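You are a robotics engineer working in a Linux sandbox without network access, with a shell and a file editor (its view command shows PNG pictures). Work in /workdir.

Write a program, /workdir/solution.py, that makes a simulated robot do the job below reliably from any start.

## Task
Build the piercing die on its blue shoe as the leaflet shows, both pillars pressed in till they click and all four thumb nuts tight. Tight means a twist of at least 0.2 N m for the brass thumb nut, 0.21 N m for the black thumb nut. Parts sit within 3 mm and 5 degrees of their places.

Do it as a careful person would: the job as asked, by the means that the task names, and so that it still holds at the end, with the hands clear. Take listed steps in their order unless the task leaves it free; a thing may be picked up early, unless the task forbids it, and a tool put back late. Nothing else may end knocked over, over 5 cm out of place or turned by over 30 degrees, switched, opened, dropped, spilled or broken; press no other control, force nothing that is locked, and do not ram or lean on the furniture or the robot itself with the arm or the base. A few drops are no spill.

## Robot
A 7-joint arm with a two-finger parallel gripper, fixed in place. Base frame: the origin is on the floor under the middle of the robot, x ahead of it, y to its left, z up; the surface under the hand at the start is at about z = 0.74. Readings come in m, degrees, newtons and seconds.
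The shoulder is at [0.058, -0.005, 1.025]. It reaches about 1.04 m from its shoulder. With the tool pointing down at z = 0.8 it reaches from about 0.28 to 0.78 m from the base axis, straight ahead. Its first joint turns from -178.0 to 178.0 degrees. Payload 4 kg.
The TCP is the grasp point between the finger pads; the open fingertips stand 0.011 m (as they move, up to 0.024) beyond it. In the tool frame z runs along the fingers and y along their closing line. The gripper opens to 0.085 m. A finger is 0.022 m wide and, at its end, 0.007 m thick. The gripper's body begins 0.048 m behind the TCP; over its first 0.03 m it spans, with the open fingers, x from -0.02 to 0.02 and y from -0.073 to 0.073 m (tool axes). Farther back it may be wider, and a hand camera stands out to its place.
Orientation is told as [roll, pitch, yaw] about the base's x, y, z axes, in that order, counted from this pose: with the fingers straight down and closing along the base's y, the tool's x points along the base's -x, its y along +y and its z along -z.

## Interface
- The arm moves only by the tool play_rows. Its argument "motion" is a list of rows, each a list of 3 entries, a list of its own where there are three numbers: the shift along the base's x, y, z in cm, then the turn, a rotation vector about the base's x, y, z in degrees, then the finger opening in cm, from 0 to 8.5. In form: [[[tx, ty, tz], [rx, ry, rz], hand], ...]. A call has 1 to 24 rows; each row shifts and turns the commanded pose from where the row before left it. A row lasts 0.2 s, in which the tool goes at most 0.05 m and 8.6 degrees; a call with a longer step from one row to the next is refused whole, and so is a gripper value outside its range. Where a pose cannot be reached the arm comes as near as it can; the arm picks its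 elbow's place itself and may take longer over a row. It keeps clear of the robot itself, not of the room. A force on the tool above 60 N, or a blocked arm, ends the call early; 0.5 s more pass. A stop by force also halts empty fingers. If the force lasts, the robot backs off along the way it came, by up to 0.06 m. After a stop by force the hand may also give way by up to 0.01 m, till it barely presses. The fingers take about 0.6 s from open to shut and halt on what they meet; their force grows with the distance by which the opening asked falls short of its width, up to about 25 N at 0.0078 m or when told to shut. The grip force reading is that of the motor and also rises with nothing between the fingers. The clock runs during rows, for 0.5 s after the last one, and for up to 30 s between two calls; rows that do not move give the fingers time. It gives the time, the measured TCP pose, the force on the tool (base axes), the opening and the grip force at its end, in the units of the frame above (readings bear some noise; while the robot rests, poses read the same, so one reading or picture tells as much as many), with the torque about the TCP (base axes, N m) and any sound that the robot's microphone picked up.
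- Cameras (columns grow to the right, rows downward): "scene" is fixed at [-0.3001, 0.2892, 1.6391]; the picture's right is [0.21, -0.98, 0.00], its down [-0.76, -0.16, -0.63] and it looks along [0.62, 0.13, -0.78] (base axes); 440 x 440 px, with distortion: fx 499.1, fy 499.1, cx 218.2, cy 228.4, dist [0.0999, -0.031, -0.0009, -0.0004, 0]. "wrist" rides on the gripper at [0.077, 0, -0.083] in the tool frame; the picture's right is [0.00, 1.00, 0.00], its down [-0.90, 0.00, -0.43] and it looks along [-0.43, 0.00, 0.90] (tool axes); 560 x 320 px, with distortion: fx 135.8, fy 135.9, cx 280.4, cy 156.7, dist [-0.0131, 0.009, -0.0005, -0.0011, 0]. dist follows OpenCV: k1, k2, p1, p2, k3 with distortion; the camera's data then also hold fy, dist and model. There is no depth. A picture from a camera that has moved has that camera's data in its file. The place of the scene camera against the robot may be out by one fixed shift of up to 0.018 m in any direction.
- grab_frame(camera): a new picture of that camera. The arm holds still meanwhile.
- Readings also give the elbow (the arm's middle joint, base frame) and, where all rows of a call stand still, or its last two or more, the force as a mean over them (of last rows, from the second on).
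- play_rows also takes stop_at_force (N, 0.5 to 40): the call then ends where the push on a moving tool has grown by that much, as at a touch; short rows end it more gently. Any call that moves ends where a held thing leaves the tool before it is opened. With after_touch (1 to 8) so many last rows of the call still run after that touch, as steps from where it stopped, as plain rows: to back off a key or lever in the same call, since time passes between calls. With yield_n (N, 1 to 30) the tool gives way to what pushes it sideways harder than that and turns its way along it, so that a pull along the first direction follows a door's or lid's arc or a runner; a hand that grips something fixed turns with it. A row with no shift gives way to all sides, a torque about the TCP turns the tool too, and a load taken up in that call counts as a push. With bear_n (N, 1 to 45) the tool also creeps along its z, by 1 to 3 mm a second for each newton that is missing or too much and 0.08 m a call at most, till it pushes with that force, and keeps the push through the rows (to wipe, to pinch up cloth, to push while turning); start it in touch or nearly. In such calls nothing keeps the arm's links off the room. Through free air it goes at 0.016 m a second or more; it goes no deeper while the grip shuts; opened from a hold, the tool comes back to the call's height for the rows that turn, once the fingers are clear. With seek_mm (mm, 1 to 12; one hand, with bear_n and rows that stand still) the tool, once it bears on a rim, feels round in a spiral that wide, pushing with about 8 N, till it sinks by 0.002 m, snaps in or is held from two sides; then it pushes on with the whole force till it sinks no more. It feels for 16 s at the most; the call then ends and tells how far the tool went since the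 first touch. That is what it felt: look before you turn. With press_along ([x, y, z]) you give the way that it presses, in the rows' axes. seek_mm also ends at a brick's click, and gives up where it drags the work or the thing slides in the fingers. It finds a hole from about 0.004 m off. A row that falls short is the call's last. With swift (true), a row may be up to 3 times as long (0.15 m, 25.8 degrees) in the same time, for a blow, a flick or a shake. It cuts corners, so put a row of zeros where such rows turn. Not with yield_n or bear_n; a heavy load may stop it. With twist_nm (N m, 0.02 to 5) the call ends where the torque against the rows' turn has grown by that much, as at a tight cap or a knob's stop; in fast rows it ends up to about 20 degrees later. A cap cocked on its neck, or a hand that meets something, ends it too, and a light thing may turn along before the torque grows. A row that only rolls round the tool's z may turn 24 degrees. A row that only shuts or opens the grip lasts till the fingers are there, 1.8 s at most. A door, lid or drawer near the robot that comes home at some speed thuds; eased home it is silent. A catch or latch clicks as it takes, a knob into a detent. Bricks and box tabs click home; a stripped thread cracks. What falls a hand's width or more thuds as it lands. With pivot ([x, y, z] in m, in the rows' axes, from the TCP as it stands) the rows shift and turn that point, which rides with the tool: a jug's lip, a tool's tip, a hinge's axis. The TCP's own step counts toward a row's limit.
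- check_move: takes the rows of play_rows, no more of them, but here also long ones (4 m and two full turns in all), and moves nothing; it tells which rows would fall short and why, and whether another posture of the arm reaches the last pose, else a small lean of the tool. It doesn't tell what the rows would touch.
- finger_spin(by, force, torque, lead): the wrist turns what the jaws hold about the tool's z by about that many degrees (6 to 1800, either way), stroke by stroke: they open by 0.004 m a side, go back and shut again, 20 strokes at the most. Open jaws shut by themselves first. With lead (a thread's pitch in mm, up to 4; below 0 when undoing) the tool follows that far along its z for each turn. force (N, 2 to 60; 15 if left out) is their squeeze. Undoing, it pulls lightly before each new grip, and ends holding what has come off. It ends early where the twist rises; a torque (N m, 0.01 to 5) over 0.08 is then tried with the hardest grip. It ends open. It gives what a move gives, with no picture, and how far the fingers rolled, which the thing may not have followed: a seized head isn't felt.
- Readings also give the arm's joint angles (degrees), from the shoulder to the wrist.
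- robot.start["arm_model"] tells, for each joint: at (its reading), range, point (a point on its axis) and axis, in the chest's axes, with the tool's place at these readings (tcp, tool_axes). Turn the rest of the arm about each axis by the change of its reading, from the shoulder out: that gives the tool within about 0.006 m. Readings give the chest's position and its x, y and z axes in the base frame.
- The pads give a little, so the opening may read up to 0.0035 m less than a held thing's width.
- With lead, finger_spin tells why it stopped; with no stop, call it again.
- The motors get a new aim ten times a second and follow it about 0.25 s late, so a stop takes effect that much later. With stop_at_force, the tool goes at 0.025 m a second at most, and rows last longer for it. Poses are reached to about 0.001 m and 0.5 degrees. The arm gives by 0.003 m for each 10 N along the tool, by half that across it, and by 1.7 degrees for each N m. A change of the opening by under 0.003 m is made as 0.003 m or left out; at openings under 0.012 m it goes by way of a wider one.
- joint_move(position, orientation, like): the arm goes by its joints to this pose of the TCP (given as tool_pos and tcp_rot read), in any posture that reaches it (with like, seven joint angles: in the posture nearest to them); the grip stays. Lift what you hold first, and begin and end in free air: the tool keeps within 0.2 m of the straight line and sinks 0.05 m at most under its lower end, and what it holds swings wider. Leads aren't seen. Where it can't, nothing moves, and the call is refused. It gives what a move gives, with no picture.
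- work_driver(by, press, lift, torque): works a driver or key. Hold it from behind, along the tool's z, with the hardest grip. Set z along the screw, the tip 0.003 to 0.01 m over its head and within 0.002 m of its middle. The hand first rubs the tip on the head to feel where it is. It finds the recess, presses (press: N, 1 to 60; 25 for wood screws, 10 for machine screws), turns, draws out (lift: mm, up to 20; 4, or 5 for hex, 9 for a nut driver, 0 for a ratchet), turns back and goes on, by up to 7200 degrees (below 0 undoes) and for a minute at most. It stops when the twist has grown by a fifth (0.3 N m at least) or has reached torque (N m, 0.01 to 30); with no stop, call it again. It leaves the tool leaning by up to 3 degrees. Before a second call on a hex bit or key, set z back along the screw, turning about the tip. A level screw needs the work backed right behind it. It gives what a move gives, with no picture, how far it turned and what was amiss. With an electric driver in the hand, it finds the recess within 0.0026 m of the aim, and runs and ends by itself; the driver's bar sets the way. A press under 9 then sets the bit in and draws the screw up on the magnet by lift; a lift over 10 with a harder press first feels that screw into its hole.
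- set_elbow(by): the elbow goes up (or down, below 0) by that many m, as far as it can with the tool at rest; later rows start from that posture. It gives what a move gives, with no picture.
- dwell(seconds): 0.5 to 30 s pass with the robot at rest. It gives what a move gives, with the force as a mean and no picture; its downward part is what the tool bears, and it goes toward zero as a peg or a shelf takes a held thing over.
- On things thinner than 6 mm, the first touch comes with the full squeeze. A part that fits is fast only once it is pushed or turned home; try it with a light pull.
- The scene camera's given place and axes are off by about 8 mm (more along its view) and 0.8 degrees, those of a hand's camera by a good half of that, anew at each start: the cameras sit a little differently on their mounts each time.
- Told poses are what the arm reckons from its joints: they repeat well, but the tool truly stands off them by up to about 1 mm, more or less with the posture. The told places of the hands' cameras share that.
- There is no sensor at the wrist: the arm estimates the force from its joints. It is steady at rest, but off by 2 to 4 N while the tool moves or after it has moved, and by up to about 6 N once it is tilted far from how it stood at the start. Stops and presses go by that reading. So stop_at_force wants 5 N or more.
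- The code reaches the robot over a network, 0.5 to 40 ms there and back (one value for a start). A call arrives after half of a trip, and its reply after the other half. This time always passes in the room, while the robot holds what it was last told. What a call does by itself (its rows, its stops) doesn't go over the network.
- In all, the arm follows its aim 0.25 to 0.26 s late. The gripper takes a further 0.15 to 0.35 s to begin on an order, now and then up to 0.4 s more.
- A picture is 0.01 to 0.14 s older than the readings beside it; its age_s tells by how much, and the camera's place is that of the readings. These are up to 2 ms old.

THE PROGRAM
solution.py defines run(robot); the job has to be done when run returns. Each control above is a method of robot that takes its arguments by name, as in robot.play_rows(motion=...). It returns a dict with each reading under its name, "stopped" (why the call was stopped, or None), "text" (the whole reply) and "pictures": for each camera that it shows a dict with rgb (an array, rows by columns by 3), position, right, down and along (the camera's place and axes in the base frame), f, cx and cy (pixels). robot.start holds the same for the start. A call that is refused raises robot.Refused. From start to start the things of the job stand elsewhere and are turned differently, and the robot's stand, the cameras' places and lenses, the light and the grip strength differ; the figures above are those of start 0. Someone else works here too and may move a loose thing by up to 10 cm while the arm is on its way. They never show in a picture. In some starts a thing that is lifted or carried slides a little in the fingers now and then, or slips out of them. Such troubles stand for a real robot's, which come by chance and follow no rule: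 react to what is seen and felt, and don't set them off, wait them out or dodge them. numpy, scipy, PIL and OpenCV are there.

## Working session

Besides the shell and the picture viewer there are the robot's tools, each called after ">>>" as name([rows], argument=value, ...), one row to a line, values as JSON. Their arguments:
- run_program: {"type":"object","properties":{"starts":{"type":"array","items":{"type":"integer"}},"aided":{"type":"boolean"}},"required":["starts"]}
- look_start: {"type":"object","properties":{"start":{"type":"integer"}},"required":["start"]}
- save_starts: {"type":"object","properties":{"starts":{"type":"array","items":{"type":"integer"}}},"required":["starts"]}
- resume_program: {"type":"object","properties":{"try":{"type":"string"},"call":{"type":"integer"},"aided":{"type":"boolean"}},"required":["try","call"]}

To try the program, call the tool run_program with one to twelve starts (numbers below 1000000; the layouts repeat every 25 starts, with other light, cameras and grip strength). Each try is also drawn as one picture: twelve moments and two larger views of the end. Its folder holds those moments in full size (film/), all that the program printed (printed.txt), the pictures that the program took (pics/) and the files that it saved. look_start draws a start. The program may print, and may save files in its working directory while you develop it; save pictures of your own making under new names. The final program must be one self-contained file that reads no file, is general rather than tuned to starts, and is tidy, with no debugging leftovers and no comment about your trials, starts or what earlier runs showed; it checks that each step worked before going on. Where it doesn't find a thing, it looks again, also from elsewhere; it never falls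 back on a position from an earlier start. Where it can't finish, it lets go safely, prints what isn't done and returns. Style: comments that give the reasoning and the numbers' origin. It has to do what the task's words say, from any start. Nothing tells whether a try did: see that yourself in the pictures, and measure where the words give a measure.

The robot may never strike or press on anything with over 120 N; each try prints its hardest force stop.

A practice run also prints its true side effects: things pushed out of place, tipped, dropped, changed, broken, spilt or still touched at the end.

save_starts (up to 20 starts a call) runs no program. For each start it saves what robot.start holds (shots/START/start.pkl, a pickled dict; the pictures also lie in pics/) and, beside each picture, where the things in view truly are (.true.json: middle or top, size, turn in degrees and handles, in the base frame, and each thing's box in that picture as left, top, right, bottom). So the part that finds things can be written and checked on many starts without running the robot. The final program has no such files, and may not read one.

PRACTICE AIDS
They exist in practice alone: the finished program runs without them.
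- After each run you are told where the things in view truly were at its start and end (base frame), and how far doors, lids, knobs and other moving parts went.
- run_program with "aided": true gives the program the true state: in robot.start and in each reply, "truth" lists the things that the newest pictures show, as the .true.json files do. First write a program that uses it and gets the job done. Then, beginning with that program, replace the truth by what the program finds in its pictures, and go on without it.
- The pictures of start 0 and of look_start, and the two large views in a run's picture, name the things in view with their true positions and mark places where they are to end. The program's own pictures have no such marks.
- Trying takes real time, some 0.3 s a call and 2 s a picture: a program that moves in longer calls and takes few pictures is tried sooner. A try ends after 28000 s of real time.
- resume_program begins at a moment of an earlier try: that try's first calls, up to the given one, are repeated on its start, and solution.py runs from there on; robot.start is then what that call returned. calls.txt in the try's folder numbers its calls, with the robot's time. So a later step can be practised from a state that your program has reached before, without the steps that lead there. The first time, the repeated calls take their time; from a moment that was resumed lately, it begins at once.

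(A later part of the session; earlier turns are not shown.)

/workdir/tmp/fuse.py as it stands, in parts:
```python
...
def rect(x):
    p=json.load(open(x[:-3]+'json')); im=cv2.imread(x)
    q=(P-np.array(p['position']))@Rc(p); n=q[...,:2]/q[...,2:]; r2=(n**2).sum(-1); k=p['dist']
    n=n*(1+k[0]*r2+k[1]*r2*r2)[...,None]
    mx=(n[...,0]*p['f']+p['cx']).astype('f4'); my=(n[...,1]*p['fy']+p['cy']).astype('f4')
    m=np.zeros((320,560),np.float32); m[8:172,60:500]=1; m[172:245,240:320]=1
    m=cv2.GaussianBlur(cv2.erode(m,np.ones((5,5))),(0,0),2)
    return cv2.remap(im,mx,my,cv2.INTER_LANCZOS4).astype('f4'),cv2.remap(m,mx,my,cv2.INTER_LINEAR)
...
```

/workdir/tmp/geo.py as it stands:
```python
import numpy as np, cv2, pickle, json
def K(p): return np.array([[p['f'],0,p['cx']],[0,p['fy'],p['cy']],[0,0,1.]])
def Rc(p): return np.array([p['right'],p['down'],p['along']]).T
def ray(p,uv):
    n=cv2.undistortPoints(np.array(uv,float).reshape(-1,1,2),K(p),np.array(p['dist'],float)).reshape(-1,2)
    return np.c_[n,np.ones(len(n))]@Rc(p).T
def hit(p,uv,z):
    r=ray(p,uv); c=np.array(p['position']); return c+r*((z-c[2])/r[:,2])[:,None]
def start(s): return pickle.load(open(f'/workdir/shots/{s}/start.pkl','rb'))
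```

View /workdir/tmp/leaf.png

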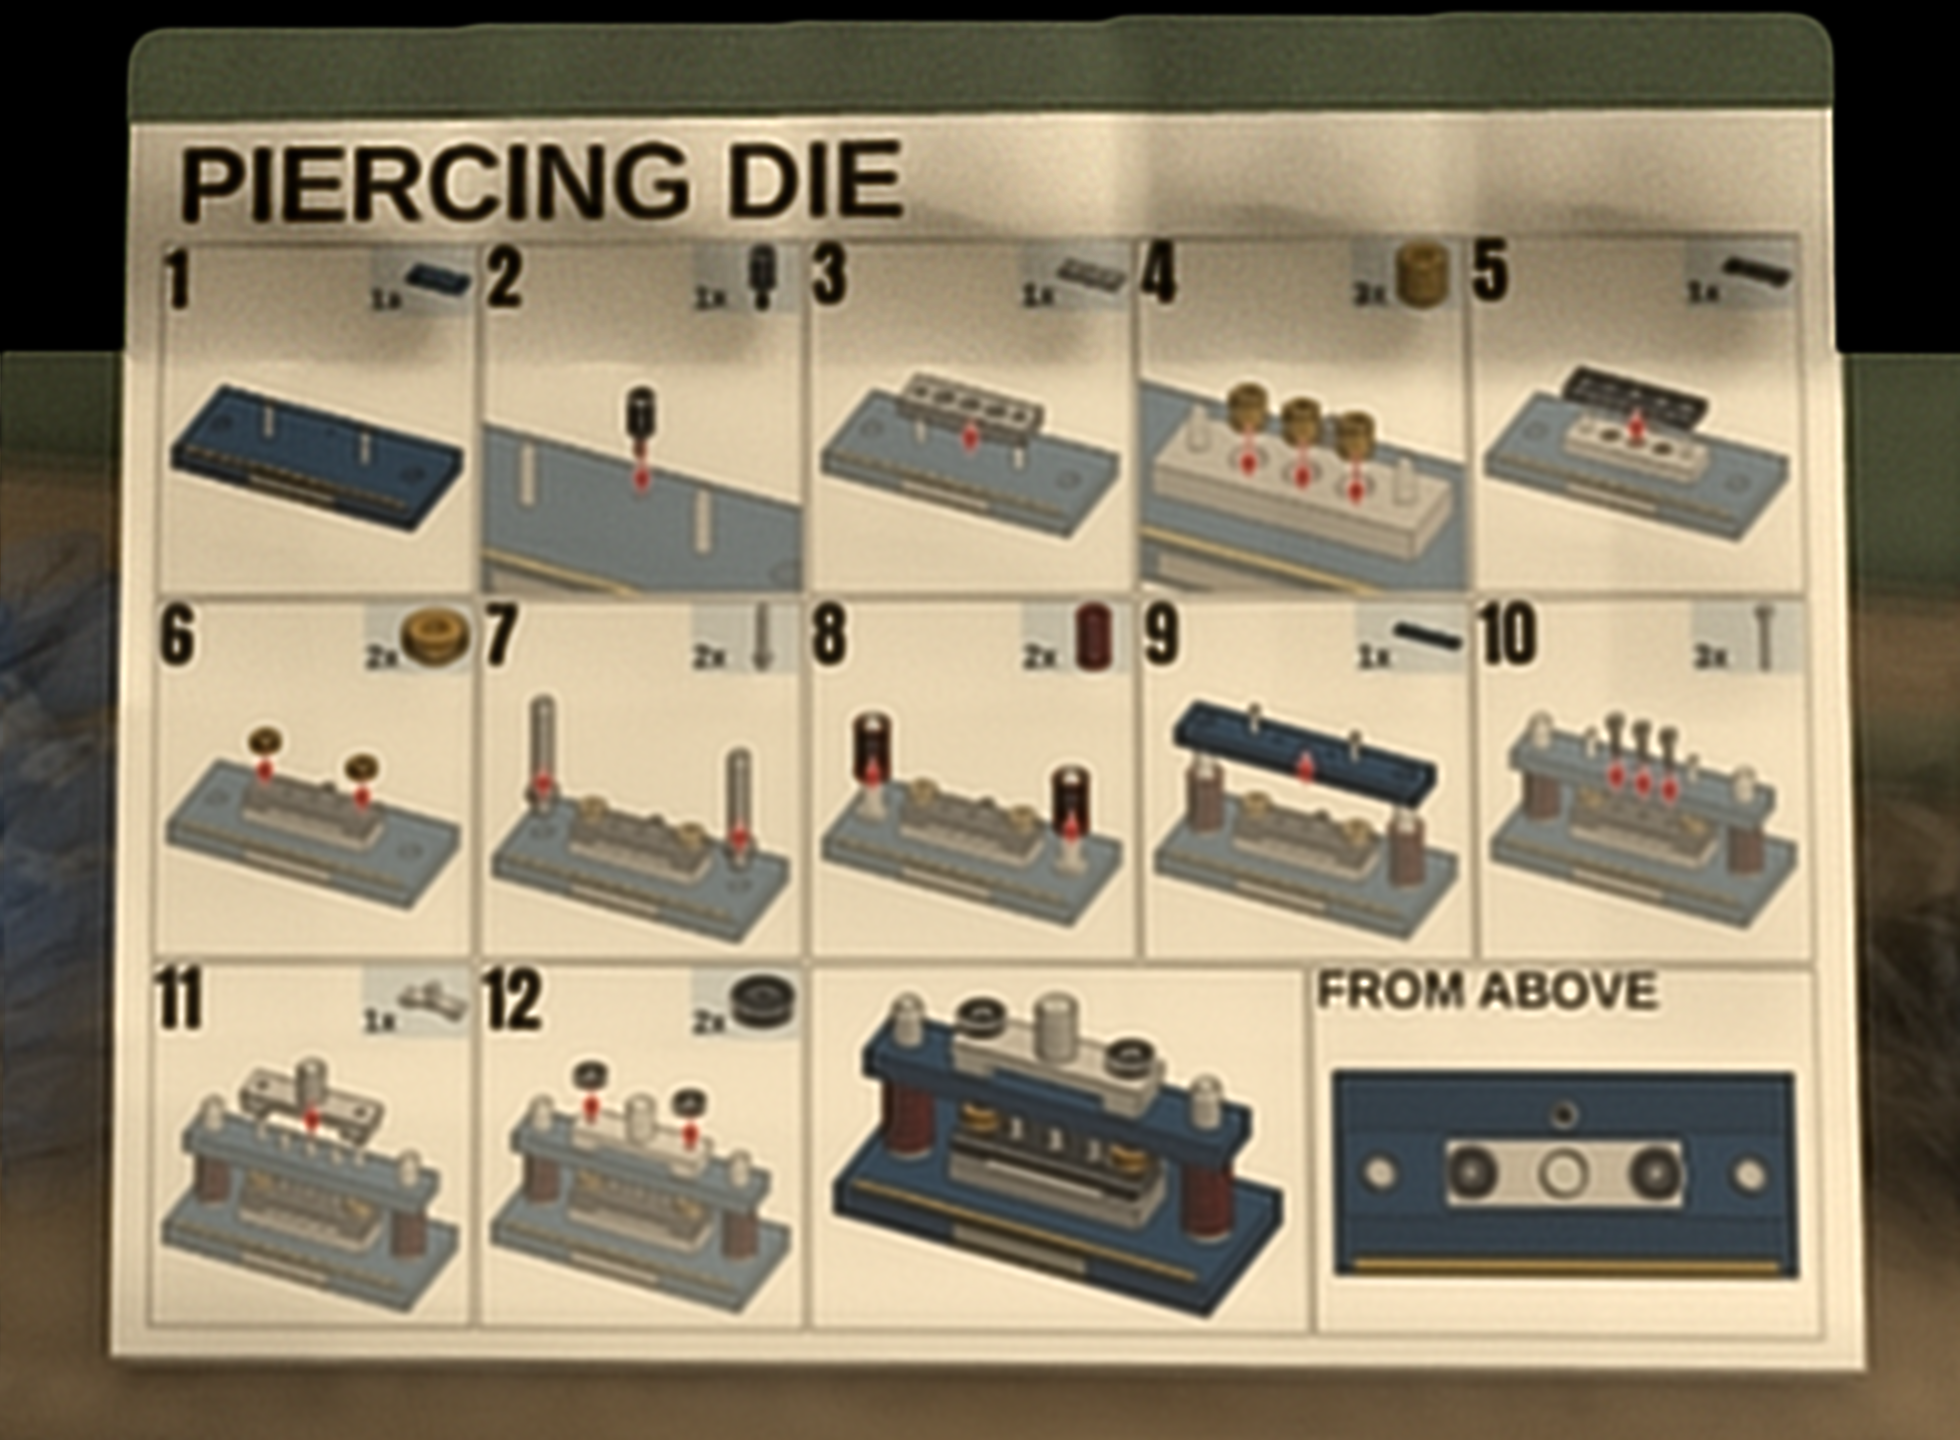

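```bash
cd /workdir
mkdir -p dev; cp tmp/geo.py dev/; cat > dev/ex.py <<'E'
import numpy as np, cv2, os, time, pickle, sys
from scipy.spatial.transform import Rotation as Rot
R0=np.diag([-1.,1,-1])
def rot_of(r): return Rot.from_euler('xyz',r['tcp_rot'],degrees=True).as_matrix()@R0
def RZ(y,p=0): return Rot.from_euler('yz',[p,y],degrees=True).as_matrix()@R0
CAM=np.array([0.077,0,-0.083])
class Arm:
    def __init__(s,robot):
        s.robot=robot; s.r=robot.start; s.p=np.array(s.r['tool_pos']); s.R=rot_of(s.r); s.w=s.r['width']*100 if s.r['width']<0.084 else 8.5; s.shots=[]
    def go(s,p,R=None,w=None,step=0.04,dstep=8,settle=0,**kw):
        p=np.array(p,float); R=s.R if R is None else R; w=s.w if w is None else w
        rv=np.degrees(Rot.from_matrix(R@s.R.T).as_rotvec()); d=p-s.p
        n=max(1,int(np.ceil(max(np.linalg.norm(d)/step,np.linalg.norm(rv)/dstep))))
        rows=[[(d/n*100).tolist(),(rv/n).tolist(),w]]*n+[[[0,0,0],[0,0,0],w]]*settle
        for i in range(0,len(rows),24):
            s.r=s.robot.play_rows(motion=rows[i:i+24],**kw)
        s.p,s.R,s.w=p,R,w
        return s.r
    def shot(s,tag='',cam='wrist'):
        g=s.robot.grab_frame(camera=cam)
        p=dict(g['pictures'][cam]); p['tag']=tag; p['read']={k:v for k,v in s.r.items() if k not in('pictures','text')}; p['gkeys']={k:v for k,v in g.items() if k!='pictures'}
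        s.shots.append(p); return p
    def save(s): pickle.dump(s.shots,open('shots.pkl','wb'))
    def log(s,tag=''):
        r=s.r; print(tag,r['time'],r['tool_pos'],s.p.round(4),r['tcp_rot'],r['stopped'],'F',r['wrist_force'],'T',r['torque'],'w',r['width'],r['grip_force'],r['joint angles'],r.get("joints allow a turn about the tool's z of"))
E
cat > solution.py <<'E'
import sys; sys.path.insert(0,'/workdir/dev')
from ex import *
def run(robot):
    a=Arm(robot)
    def look(c,yaw,tag,pitch=0):
        R=RZ(yaw,pitch); a.go(np.array(c)-R@CAM,R,settle=2); a.log(tag); a.shot(tag)
    for y in (0.35,0.07,-0.2): look([0.47,y,1.03],0,'survey')
    for yaw in (0,-90,-180,-270):
        look([0.515,0.075,0.97],yaw,'shoe')
    for yaw in (-270,-180,-90,0):
        look([0.515,0.075,0.92],yaw,'shoe2')
    look([0.515,0.17,0.92],0,'shoeL'); look([0.515,-0.02,0.92],0,'shoeR')
    look([0.355,0.07,0.92],0,'holder');look([0.355,-0.02,0.92],0,'holder')
    look([0.329,-0.14,0.92],0,'shank'); look([0.41,-0.08,0.90],0,'small');look([0.5,-0.1,0.90],0,'small');look([0.54,-0.18,0.92],0,'spring')
    look([0.3,-0.17,0.92],0,'edge');look([0.3,0.07,0.92],0,'edge')
    look([0.40,0.288,0.92],0,'block');look([0.34,0.448,0.92],0,'strip')
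    look([0.42,0.35,1.0],0,'rack');look([0.55,0.35,1.0],0,'rack')
    a.save()
E
```

```text
(no output)
```

>>> run_program(starts=[10])

```text
start 10: the program ran to its end; ended at 56 s after 50 calls; force stops 0; side effects: none; picture: runs/005_start10/film.png
truly, at the start (base frame, m): die spring middle [0.369, -0.242, 0.779], turned 110.0 degrees; die spring middle [0.537, -0.179, 0.779], turned 116.0 degrees; die block middle [0.423, 0.288, 0.76], turned 96.0 degrees; stripper plate middle [0.342, 0.448, 0.758], turned -7.0 degrees; punch holder middle [0.355, 0.07, 0.775], turned -90.0 degrees; shank plate middle [0.329, -0.14, 0.779], turned 85.0 degrees; stop pin middle [0.595, 0.27, 0.785], turned -90.0 degrees; die button middle [0.468, -0.105, 0.76], turned 103.0 degrees; piercing punch middle [0.525, 0.41, 0.785], turned -90.0 degrees; die button middle [0.624, 0.135, 0.76], turned 28.0 degrees; piercing punch middle [0.525, 0.35, 0.785], turned -90.0 degrees; die button middle [0.496, -0.302, 0.76], turned -45.0 degrees; piercing punch middle [0.525, 0.29, 0.785], turned -90.0 degrees; guide pillar middle [0.595, 0.405, 0.825], turned -90.0 degrees; guide pillar middle [0.595, 0.335, 0.825], turned -90.0 degrees; brass thumb nut middle [0.589, -0.104, 0.759], turned -153.0 degrees
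truly, at the end (base frame, m): die spring middle [0.369, -0.242, 0.779], turned 110.0 degrees; die spring middle [0.537, -0.179, 0.779], turned 116.0 degrees; die block middle [0.423, 0.288, 0.76], turned 96.0 degrees; stripper plate middle [0.342, 0.448, 0.758], turned -7.0 degrees; punch holder middle [0.355, 0.07, 0.775], turned -90.0 degrees; shank plate middle [0.329, -0.14, 0.779], turned 85.0 degrees; stop pin middle [0.595, 0.27, 0.785], turned -90.0 degrees; die button middle [0.468, -0.105, 0.76], turned 103.0 degrees; piercing punch middle [0.525, 0.41, 0.785], turned -90.0 degrees; die button middle [0.624, 0.135, 0.76], turned 28.0 degrees; piercing punch middle [0.525, 0.35, 0.785], turned -90.0 degrees; die button middle [0.496, -0.302, 0.76], turned -45.0 degrees; piercing punch middle [0.525, 0.29, 0.785], turned -90.0 degrees; guide pillar middle [0.595, 0.405, 0.825], turned -90.0 degrees; guide pillar middle [0.595, 0.335, 0.825], turned -90.0 degrees; brass thumb nut middle [0.589, -0.104, 0.759], turned -153.0 degrees
1, 0.8374] [ 0.592 -0.02   0.837] [0.1, 0.0, -0.2] None F [1.2, -0.5, 0.4] T [0.04, 0.12, 0.03] w 0.0852 0.0 [-31.5, 56.3, -57.7, 84.0, 49.4, 67.4, 145.8] [360.0, -40.0]
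holder 36.0 [0.4312, 0.0695, 0.8369] [0.432 0.07  0.837] [0.1, 0.0, -0.2] None F [1.8, -1.0, 0.0] T [0.26, 0.21, 0.23] w 0.0852 0.1 [-29.5, 43.2, -60.8, 115.2, 49.1, 52.1, 121.5] [360.0, -70.0]
holder 37.5 [0.4315, -0.02, 0.8373] [ 0.432 -0.02   0.837] [0.2, 0.0, -0.2] None F [1.4, 0.3, 2.2] T [0.03, 0.09, 0.07] w 0.0852 0.0 [-44.2, 43.5, -62.2, 116.1, 50.0, 52.5, 134.0] [360.0, -60.0]
shank 39.2 [0.4055, -0.1401, 0.8373] [ 0.406 -0.14   0.837] [0.2, 0.1, -0.2] None F [-0.4, -2.7, 0.1] T [0.49, -0.19, 0.12] w 0.0852 0.1 [-64.1, 45.3, -64.8, 115.9, 51.9, 54.6, 151.1] [360.0, -40.0]
small 40.8 [0.4869, -0.0801, 0.8168] [ 0.487 -0.08   0.817] [0.1, 0.0, -0.2] None F [0.6, -1.2, -0.5] T [0.13, -0.03, 0.2] w 0.0852 0.1 [-46.8, 50.9, -59.5, 105.5, 53.0, 56.7, 143.6] [360.0, -40.0]
small 42.3 [0.5764, -0.1004, 0.8171] [ 0.577 -0.1    0.817] [0.1, 0.0, -0.2] None F [1.2, -0.7, 0.8] T [0.03, -0.01, 0.0] w 0.0852 0.2 [-40.6, 57.8, -57.5, 86.1, 51.6, 65.3, 152.7] [360.0, -30.0]
spring 43.8 [0.6165, -0.1802, 0.8374] [ 0.617 -0.18   0.837] [0.1, 0.0, -0.2] None F [0.8, -1.1, 0.3] T [0.23, 0.05, 0.04] w 0.0852 0.1 [-43.0, 61.6, -58.3, 70.7, 51.0, 73.8, 166.1] [360.0, -10.0]
edge 46.2 [0.3761, -0.1698, 0.8368] [ 0.377 -0.17   0.837] [0.2, 0.0, -0.2] None F [1.9, 0.2, -0.1] T [0.04, 0.2, 0.13] w 0.0852 0.1 [-71.3, 44.4, -65.4, 118.4, 52.2, 53.4, 156.2] [360.0, -40.0]
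edge 48.3 [0.3763, 0.0699, 0.8373] [0.377 0.07  0.837] [0.1, 0.0, -0.2] None F [0.8, -1.0, 0.2] T [0.17, -0.14, 0.07] w 0.0852 0.1 [-30.9, 38.0, -61.8, 124.8, 48.4, 46.4, 117.1] [360.0, -80.0]
block 50.4 [0.4768, 0.2874, 0.8368] [0.477 0.288 0.837] [0.1, -0.1, -0.2] None F [0.6, -0.6, 0.2] T [0.09, -0.05, 0.0] w 0.0852 0.1 [4.6, 52.4, -54.7, 89.8, 46.7, 62.7, 108.6] [360.0, -80.0]
strip 52.4 [0.4165, 0.4471, 0.8369] [0.417 0.448 0.837] [0.1, -0.1, -0.2] None F [0.7, -3.8, 0.3] T [0.67, 0.0, 0.21] w 0.0852 0.1 [26.9, 57.8, -52.6, 74.5, 46.0, 69.2, 97.9] [340.0, -90.0]
rack 54.1 [0.4963, 0.3494, 0.9176] [0.497 0.35  0.917] [0.0, -0.1, -0.1] None F [1.4, -0.4, -0.4] T [0.09, 0.15, 0.01] w 0.0852 0.0 [12.8, 51.5, -56.4, 71.7, 41.9, 77.4, 113.1] [350.0, -70.0]
rack 55.8 [0.6268, 0.3494, 0.9167] [0.627 0.35  0.917] [0.0, 0.0, -0.1] None F [1.5, -0.7, 1.0] T [-0.01, 0.1, 0.24] w 0.0852 0.0 [19.1, 63.7, -51.6, 37.0, 44.7, 91.1, 132.7] [320.0, -40.0]
```

```bash
cd /workdir; cat > dev/v.py <<'E'
import pickle,cv2,numpy as np,sys
def load(run): return pickle.load(open(f'/workdir/runs/{run}/shots.pkl','rb'))
def grid(ims,n):
    ims=list(ims)
    h=max(i.shape[0] for i in ims); w=max(i.shape[1] for i in ims)
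    ims=[np.pad(i,((0,h-i.shape[0]),(0,w-i.shape[1]),(0,0))) for i in ims]
    while len(ims)%n: ims.append(ims[0]*0)
    return np.vstack([np.hstack(ims[i:i+n]) for i in range(0,len(ims),n)])
def up(im,k): return cv2.resize(im,None,fx=k,fy=k,interpolation=cv2.INTER_CUBIC)
def save(im,name='m',gain=1.0): cv2.imwrite(f'/workdir/tmp/{name}.png',np.clip(im[:,:,::-1]*float(gain),0,255).astype('u1'))
E
cd dev; python3 -c "
from v import *
S=load('005_start10'); print(S[0]['gkeys'], [ (i,s['tag']) for i,s in enumerate(S)])
save(grid([up(S[i]['rgb'][:250],1.6) for i in (0,1,2,3,4,7)],2),'m',1.3)
"; head -12 ../runs/005_start10/printed.txt | cut -c1-250
```

```text
{'stopped': None, 'text': 'taken', 'taken': ''} [(0, 'survey'), (1, 'survey'), (2, 'survey'), (3, 'shoe'), (4, 'shoe'), (5, 'shoe'), (6, 'shoe'), (7, 'shoe2'), (8, 'shoe2'), (9, 'shoe2'), (10, 'shoe2'), (11, 'shoeL'), (12, 'shoeR'), (13, 'holder'), (14, 'holder'), (15, 'shank'), (16, 'small'), (17, 'small'), (18, 'spring'), (19, 'edge'), (20, 'edge'), (21, 'block'), (22, 'strip'), (23, 'rack'), (24, 'rack')]
survey 2.1 [0.5469, 0.3502, 0.9469] [0.547 0.35  0.947] [-0.1, 0.0, 0.0] None F [0.2, -1.2, -0.7] T [0.23, -0.19, 0.08] w 0.0852 0.0 [35.2, 44.3, -1.0, 58.6, 0.8, 77.2, 143.9] [350.0, -40.0]
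survey 4.5 [0.5468, 0.0697, 0.9473] [0.547 0.07  0.947] [-0.1, 0.0, 0.0] None F [2.2, -2.2, -0.1] T [0.48, 0.17, 0.03] w 0.0852 0.1 [5.8, 29.7, -3.5, 85.6, 2.0, 64.8, 170.2] [360.0, -50.0]
survey 6.8 [0.5466, -0.2003, 0.9475] [ 0.547 -0.2    0.947] [-0.1, 0.0, 0.0] None F [3.4, -1.7, 0.9] T [0.24, 0.47, 0.19] w 0.0852 0.1 [-51.2, 46.1, -57.7, 76.7, 38.7, 77.7, 173.8] [360.0, -10.0]
shoe 9.3 [0.5918, 0.075, 0.8872] [0.592 0.075 0.887] [-0.1, 0.0, 0.0] None F [0.6, -0.8, 1.4] T [0.25, 0.06, 0.04] w 0.0852 0.0 [-18.3, 49.5, -51.6, 79.6, 39.6, 69.8, 143.0] [360.0, -40.0]
shoe 12.7 [0.5147, -0.0017, 0.8873] [ 0.515 -0.002  0.887] [0.1, -0.1, -90.1] None F [1.9, -1.0, 2.2] T [0.1, 0.17, -0.04] w 0.0852 0.1 [-21.6, 33.8, -32.4, 97.8, 21.6, 54.7, 70.8] [320.0, -140.0]
shoe 16.0 [0.4379, 0.0755, 0.8873] [0.438 0.075 0.887] [-0.1, 0.1, 179.8] None F [2.6, -1.5, 0.9] T [0.21, 0.35, 0.16] w 0.0852 0.0 [3.5, 22.7, -10.0, 111.4, 5.2, 46.2, -16.5] [230.0, -260.0]
shoe 19.3 [0.515, 0.151, 0.8874] [0.515 0.152 0.887] [0.0, 0.0, 89.9] None F [0.9, -0.5, 0.8] T [0.05, 0.0, 0.0] w 0.0852 0.0 [26.2, 32.3, 12.1, 93.9, -7.9, 54.6, -101.4] [120.0, -340.0]
shoe2 20.6 [0.5145, 0.1519, 0.8376] [0.515 0.152 0.837] [0.0, 0.0, 89.9] None F [2.6, -2.1, 2.5] T [0.37, 0.26, 0.19] w 0.0852 0.0 [25.7, 36.6, 11.4, 97.1, -9.3, 47.2, -100.3] [120.0, -340.0]
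shoe2 23.9 [0.4382, 0.0751, 0.837] [0.438 0.075 0.837] [0.2, 0.1, 180.0] None F [1.9, -0.2, 0.4] T [0.19, 0.09, 0.13] w 0.0852 0.1 [1.8, 28.6, -12.8, 114.8, 10.4, 37.7, -21.4] [230.0, -250.0]
shoe2 27.3 [0.5148, -0.0021, 0.8374] [ 0.515 -0.002  0.837] [0.1, 0.1, -90.1] None F [-0.4, -0.7, 1.5] T [-0.04, -0.17, 0.15] w 0.0852 0.1 [-24.9, 40.5, -38.1, 100.9, 31.7, 49.6, 62.3] [320.0, -140.0]
shoe2 30.6 [0.5913, 0.0752, 0.8377] [0.592 0.075 0.837] [0.1, 0.0, -0.2] None F [0.7, -1.1, 1.4] T [0.18, 0.02, 0.1] w 0.0852 0.1 [-20.7, 56.5, -57.3, 82.8, 49.2, 67.7, 136.2] [360.0, -50.0]
shoeL 32.1 [0.5916, 0.1701, 0.8373] [0.592 0.17  0.837] [0.1, -0.1, -0.2] None F [1.8, -1.8, 1.1] T [0.31, 0.09, 0.13] w 0.0852 0.1 [-8.8, 57.7, -55.5, 77.8, 48.1, 69.1, 129.1] [360.0, -50.0]
```

View /workdir/tmp/m.png

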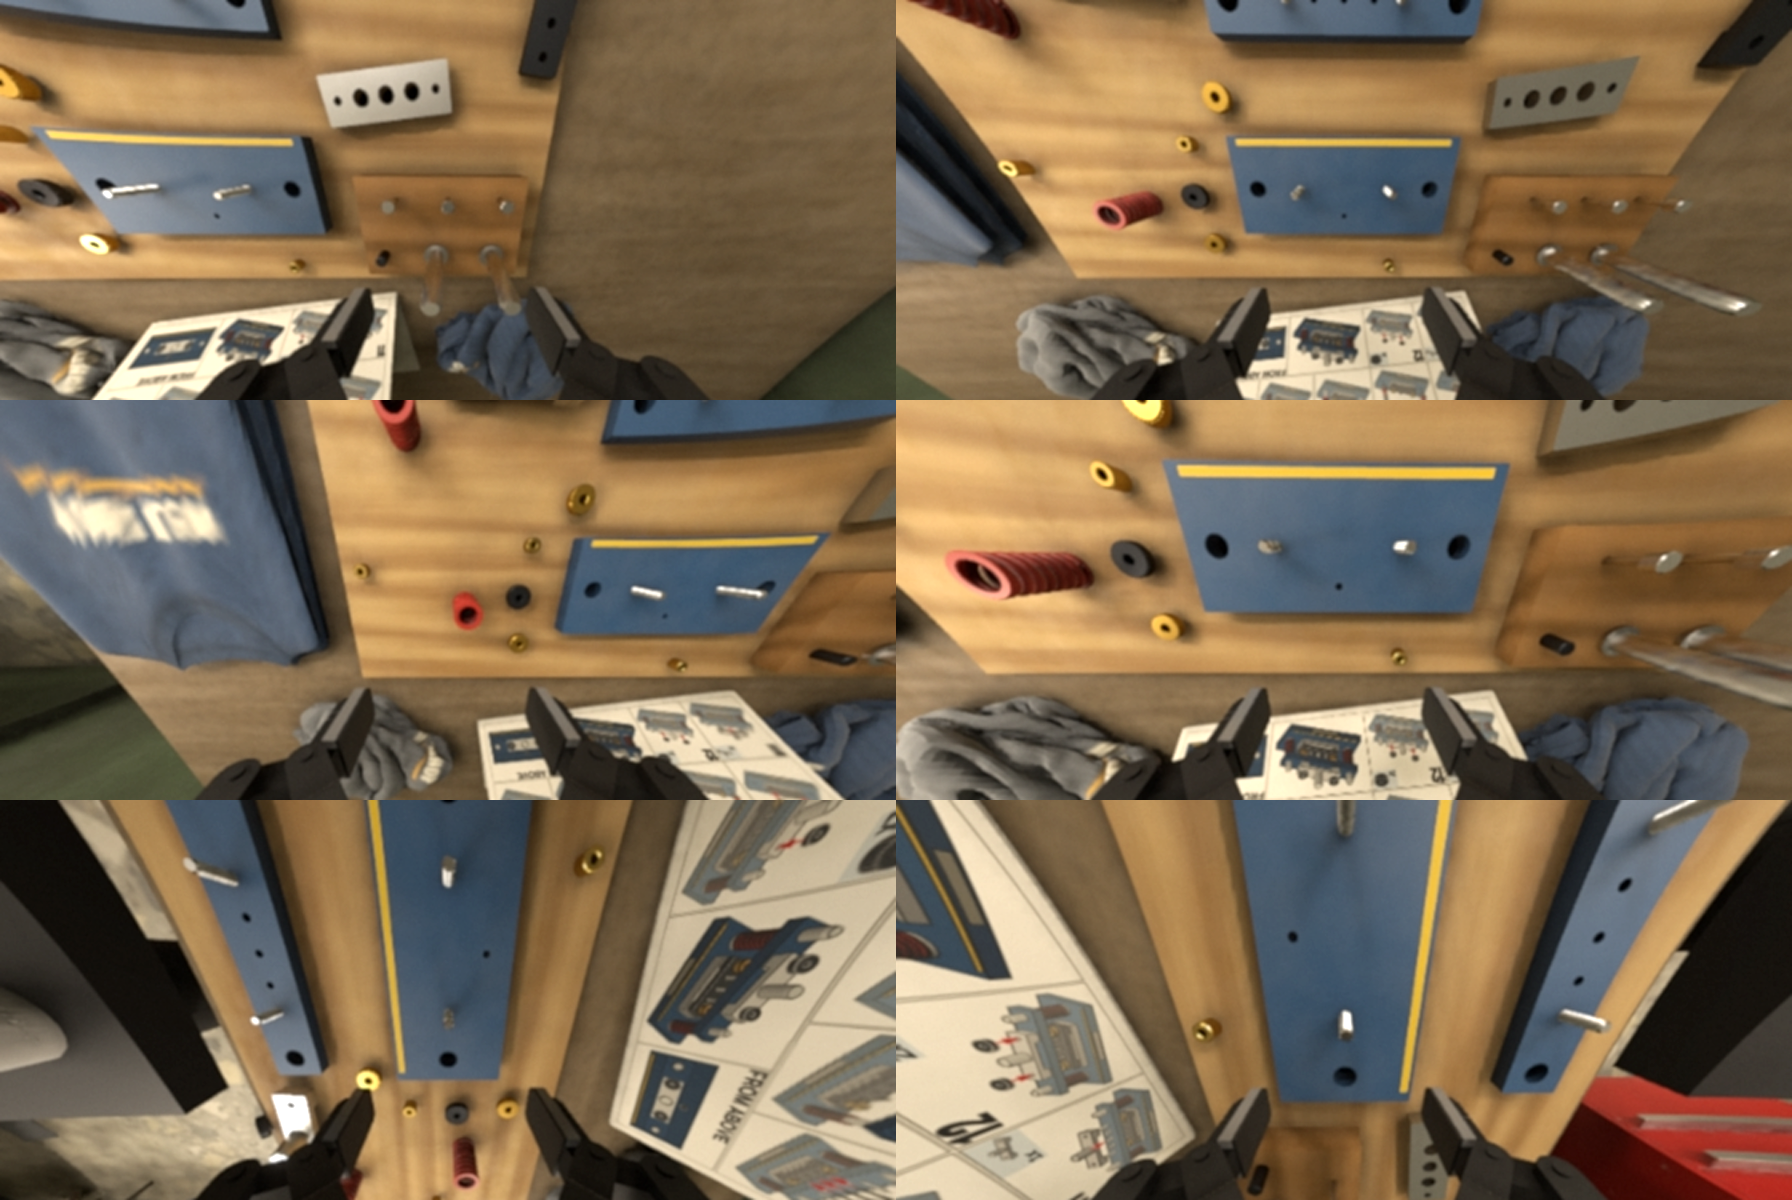

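```bash
cd /workdir/dev; python3 -c "
from v import *
S=load('005_start10')
save(grid([up(S[i]['rgb'][:200,100:460],2.5) for i in (13,15,16,17,19,21,22,24)],2),'m',1.3)
"
```

```text
(no output)
```

View /workdir/tmp/m.png

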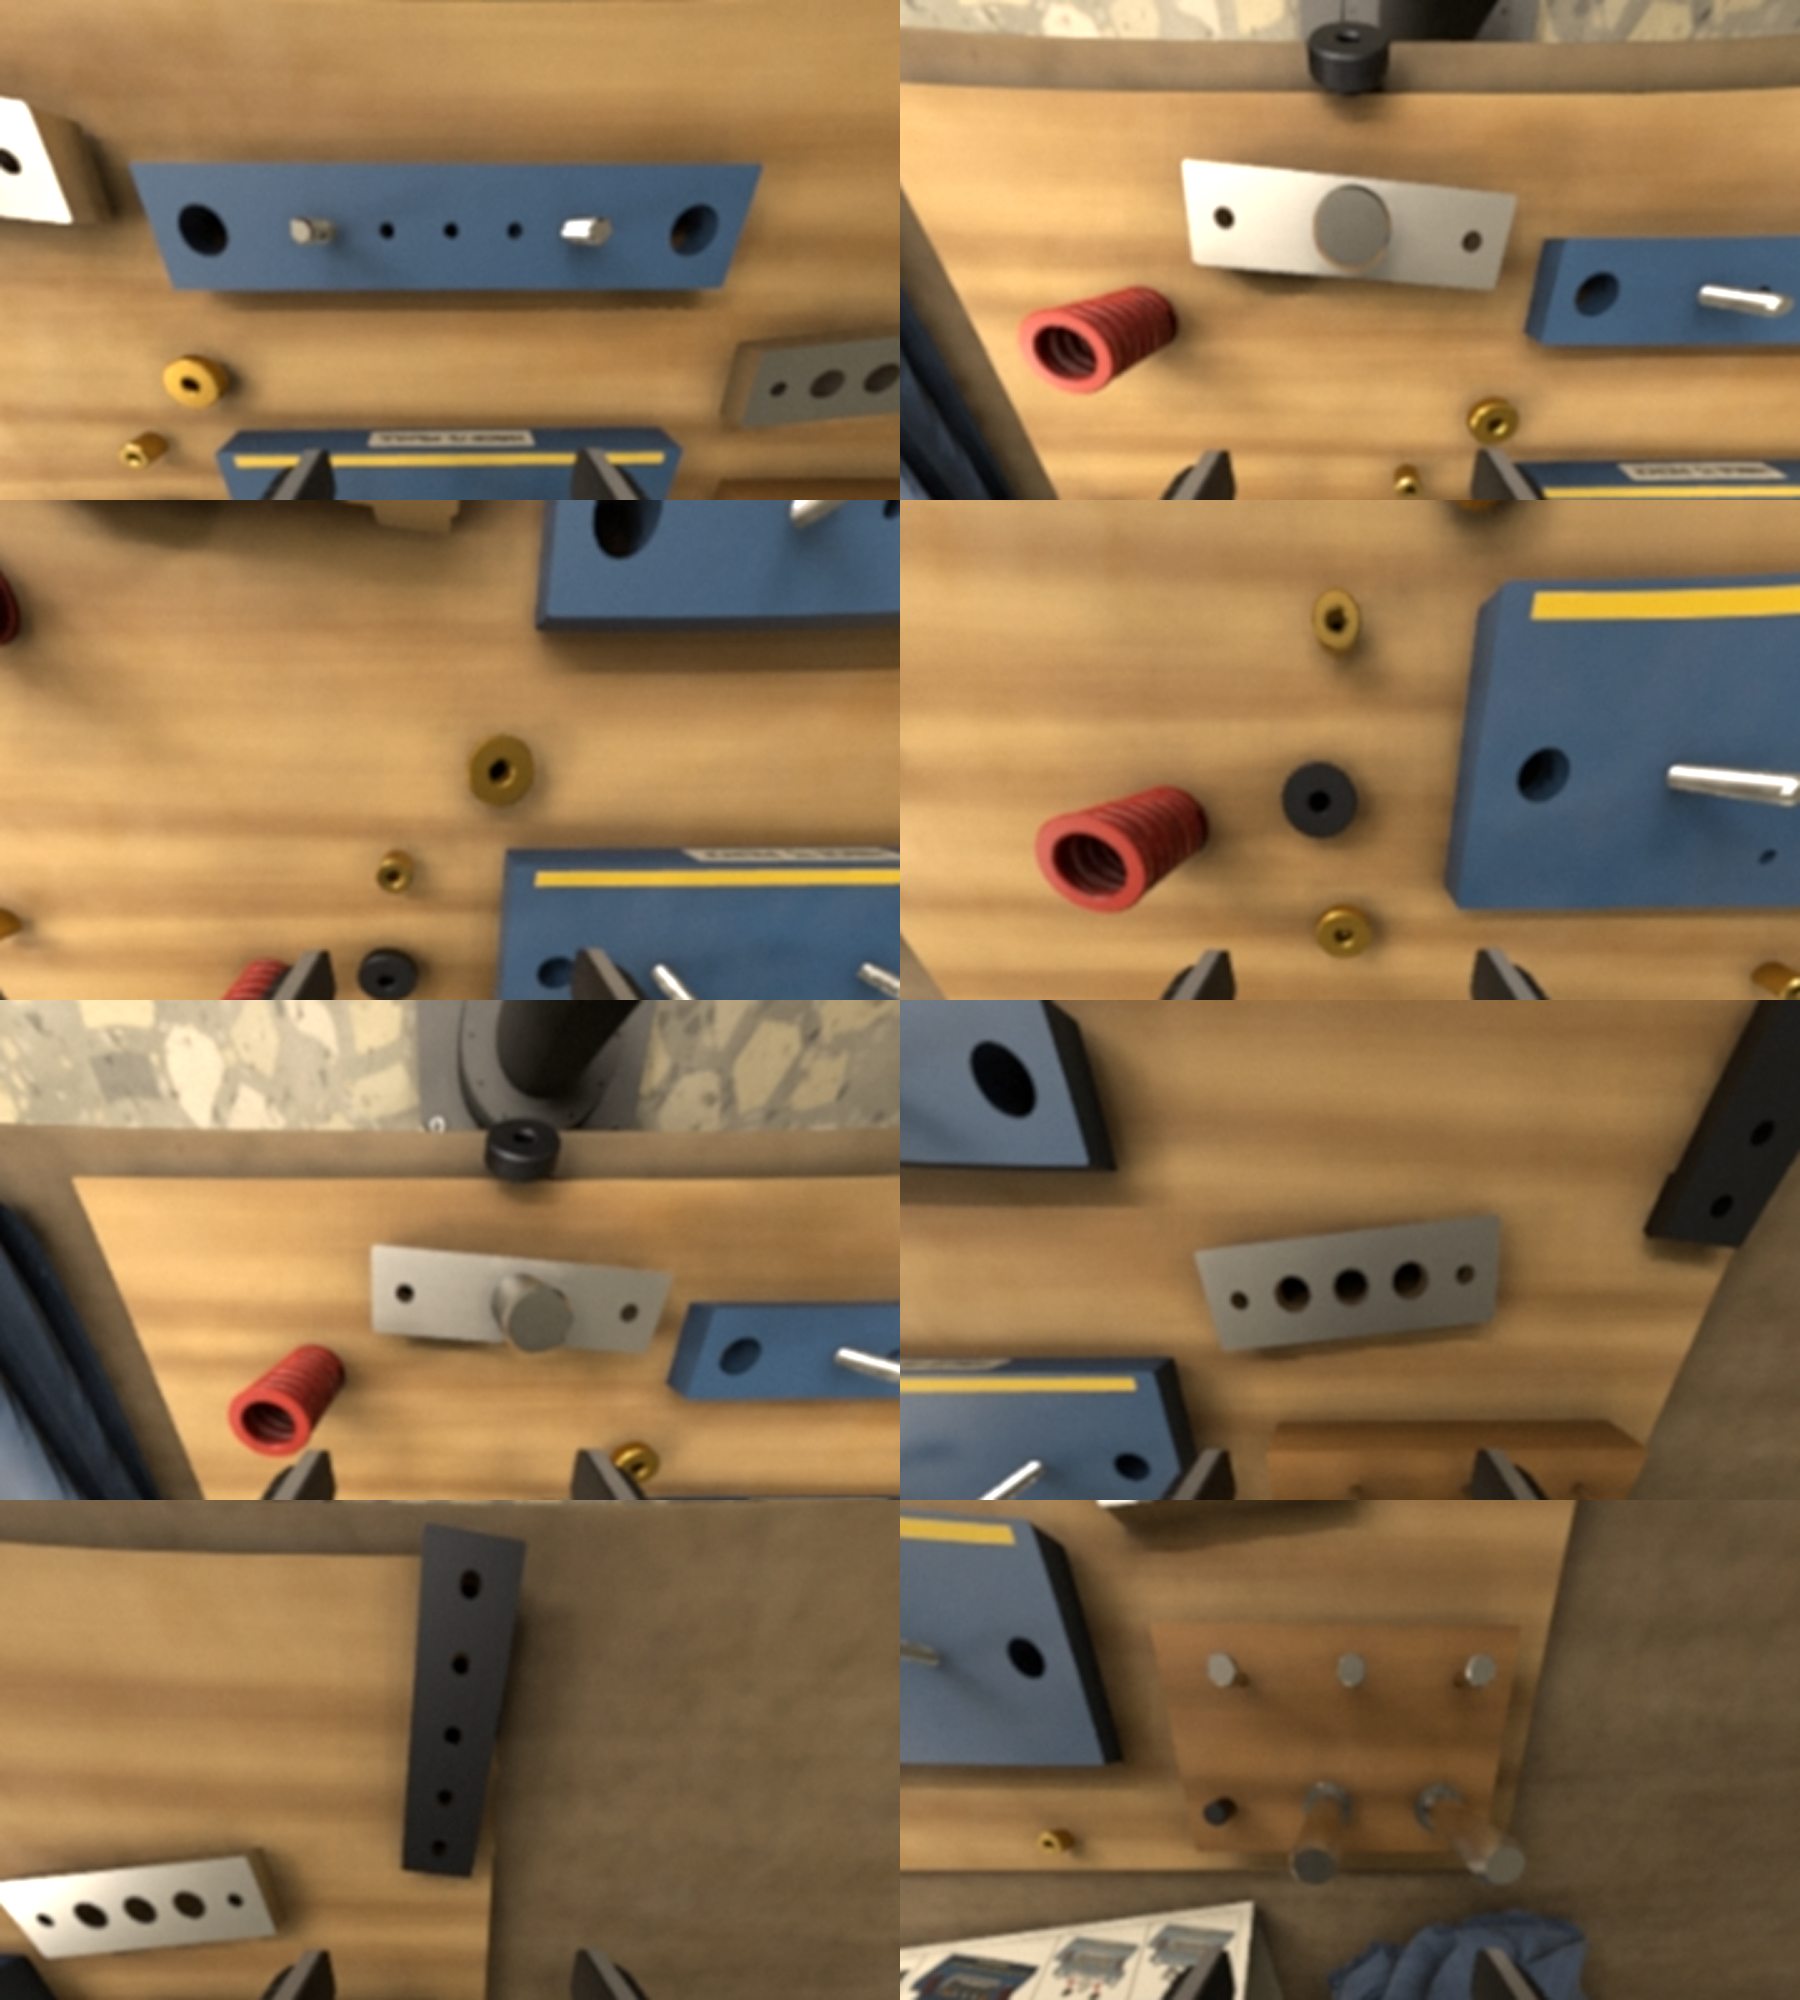

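```bash
cd /workdir/dev; cat > meas.py <<'E'
"""Measuring tool: free-parameter edge fits over many views."""
import numpy as np, cv2, pickle
from scipy.spatial.transform import Rotation as Rot
from scipy.optimize import least_squares
from v import *
def cam(p,cal):
    R=np.array([p['right'],p['down'],p['along']]).T
    u,_,vt=np.linalg.svd(R); R=u@vt
    return np.array(p['position'])+R@cal[:3], R@Rot.from_rotvec(cal[3:]).as_matrix()
def proj(p,cal,P):
    c,R=cam(p,cal); q=(P-c)@R; z=np.maximum(q[...,2],1e-3); x=q[...,0]/z; y=q[...,1]/z; r2=x*x+y*y; k=p['dist']
    g=1+k[0]*r2+k[1]*r2*r2
    return np.stack([(x*g+2*k[2]*x*y+k[3]*(r2+2*x*x))*p['f']+p['cx'],(y*g+k[2]*(r2+2*y*y)+2*k[3]*x*y)*p['fy']+p['cy']],-1)
def ortho(p,cal,c,half,res=0.00025,ax=(1,0,0),ay=(0,1,0)):
    U,V=np.meshgrid(np.arange(-half[0],half[0]+1e-9,res),np.arange(half[1],-half[1]-1e-9,-res))
    m=proj(p,cal,np.array(c)+U[...,None]*np.array(ax)+V[...,None]*np.array(ay)).astype('f4')
    return cv2.remap(p['rgb'],m[...,0],m[...,1],cv2.INTER_CUBIC)
def circ(x,y,z,r,n=24):
    a=np.arange(n)*2*np.pi/n
    return np.c_[x+r*np.cos(a),y+r*np.sin(a),0*a+z],np.c_[-np.sin(a),np.cos(a),0*a]
def seg(a,b,n):
    a=np.array(a,float);b=np.array(b,float);t=(np.arange(n)+1)/(n+1)
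    return a+t[:,None]*(b-a),np.tile((b-a)/np.linalg.norm(b-a),(n,1))
def rect(x,y,z,lx,ly,n=24,m=8):
    c=[(x-lx/2,y-ly/2,z),(x+lx/2,y-ly/2,z),(x+lx/2,y+ly/2,z),(x-lx/2,y+ly/2,z)]
    return [seg(c[i],c[(i+1)%4],(n,m)[i%2]) for i in range(4)]
def place(L,x,y,z,yaw):
    R=Rot.from_euler('z',yaw).as_matrix()
    return np.vstack([l[0] for l in L])@R.T+[x,y,z],np.vstack([l[1] for l in L])@R.T
def edges(p,cal,P,T,rad):
    u=proj(p,cal,P); t=proj(p,cal,P+1e-4*T)-u; t/=np.linalg.norm(t,axis=1)[:,None]+1e-12; n=np.c_[t[:,1],-t[:,0]]
    s=np.arange(-rad-1,rad+1.01,0.25); m=(u[:,None]+s[None,:,None]*n[:,None]).astype('f4')
    if 'fl' not in p: p['fl']=p['rgb'].astype('f4')
    pr=cv2.remap(p['fl'],m[...,0],m[...,1],cv2.INTER_CUBIC)
    g=np.linalg.norm(pr[:,4:]-pr[:,:-4],axis=2); s=s[2:-2]
    g=cv2.GaussianBlur(g,(5,1),1.2)
    k=np.argmax(g[:,1:-1]*np.exp(-.5*(s[1:-1]/rad)**2),1)+1
    for _ in range(3):
        i=np.arange(len(k)); k=np.clip(k+(g[i,k+1]>g[i,k])-(g[i,k-1]>g[i,k]).astype(int),1,len(s)-2)
    a,b,c=g[i,k-1],g[i,k],g[i,k+1]
    off=s[k]+0.25*np.clip((a-c)/(2*(a-2*b+c)-1e-9),-1,1)
    ok=(b>8)&(abs(off)<rad)&(u[:,0]>30)&(u[:,0]<530)&(u[:,1]>5)&((u[:,1]<176)|((abs(u[:,0]-280)<38)&(u[:,1]<245)))
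    return u+off[:,None]*n,n,ok
def fit(views,model,par,free,rads=(5,4,3,2,1.5,1.5)):
    par=dict(par)
    for rad in rads:
        cal=np.array([par[f'c{i}'] for i in range(6)]); P,T=model(par); M=[edges(p,cal,P,T,rad) for p in views]
        def res(x,split=False):
            q=dict(par,**dict(zip(free,x))); cal=np.array([q[f'c{i}'] for i in range(6)]); P,T=model(q)
            r=[((proj(p,cal,P)-e)*n).sum(1)[ok] for p,(e,n,ok) in zip(views,M)]
            return r if split else np.concatenate(r)
        s=least_squares(res,[par[k] for k in free],loss='cauchy',f_scale=rad/6,x_scale=1e-3,max_nfev=15)
        par.update(zip(free,s.x))
    print('n',len(s.fun),'med',[round(float(np.median(abs(r))),2) for r in res(s.x,True) if len(r)]); print({k:round(float(par[k]),5) for k in free})
    return par
def calof(par): return np.array([par[f'c{i}'] for i in range(6)])
def overlay(p,cal,P,k=3):
    im=up(p['rgb'],k).copy()
    for u in proj(p,cal,P):
        if abs(u).max()<2000: cv2.circle(im,tuple(np.round(((u+.5)*k-.5)*16).astype(int)),12,(0,255,0),-1,cv2.LINE_AA,4)
    return im
E
cat > m1.py <<'E'
from meas import *
S=load('005_start10')
C={f'c{i}':0. for i in range(6)}
def block(q): return place(rect(0,0,0,q['L'],q['W'])+[circ(s*q['a'],0,0,q['ra']) for s in(-1,1)]+[circ(s*q['b'],0,0,q['rb']) for s in(-1,0,1)],q['x'],q['y'],q['z'],q['yaw'])
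def shoe(q): return place(rect(0,0,0,q['L'],q['W'],40,16)+rect(0,q['sy'],q['sz'],q['sl'],q['sw'],40,1)+[circ(s*q['a'],q['ay'],0,q['ra']) for s in(-1,1)]+[circ(q['px'],q['py'],0,q['rp'],12)],q['x'],q['y'],q['z'],q['yaw'])
q=dict(C,L=.25,W=.11,sy=-.048,sz=0,sl=.23,sw=.006,a=.1,ay=0,ra=.009,px=0,py=.034,rp=.003,x=.515,y=.075,z=.772,yaw=-np.pi/2)
V=S[0:13]
save(grid([ortho(S[i],np.zeros(6),[.515,.075,.772],(.14,.07),0.0004,(0,-1,0),(1,0,0)) for i in (3,4,5,6,8,10)],2))
E
python3 m1.py
```

```text
(no output)
```

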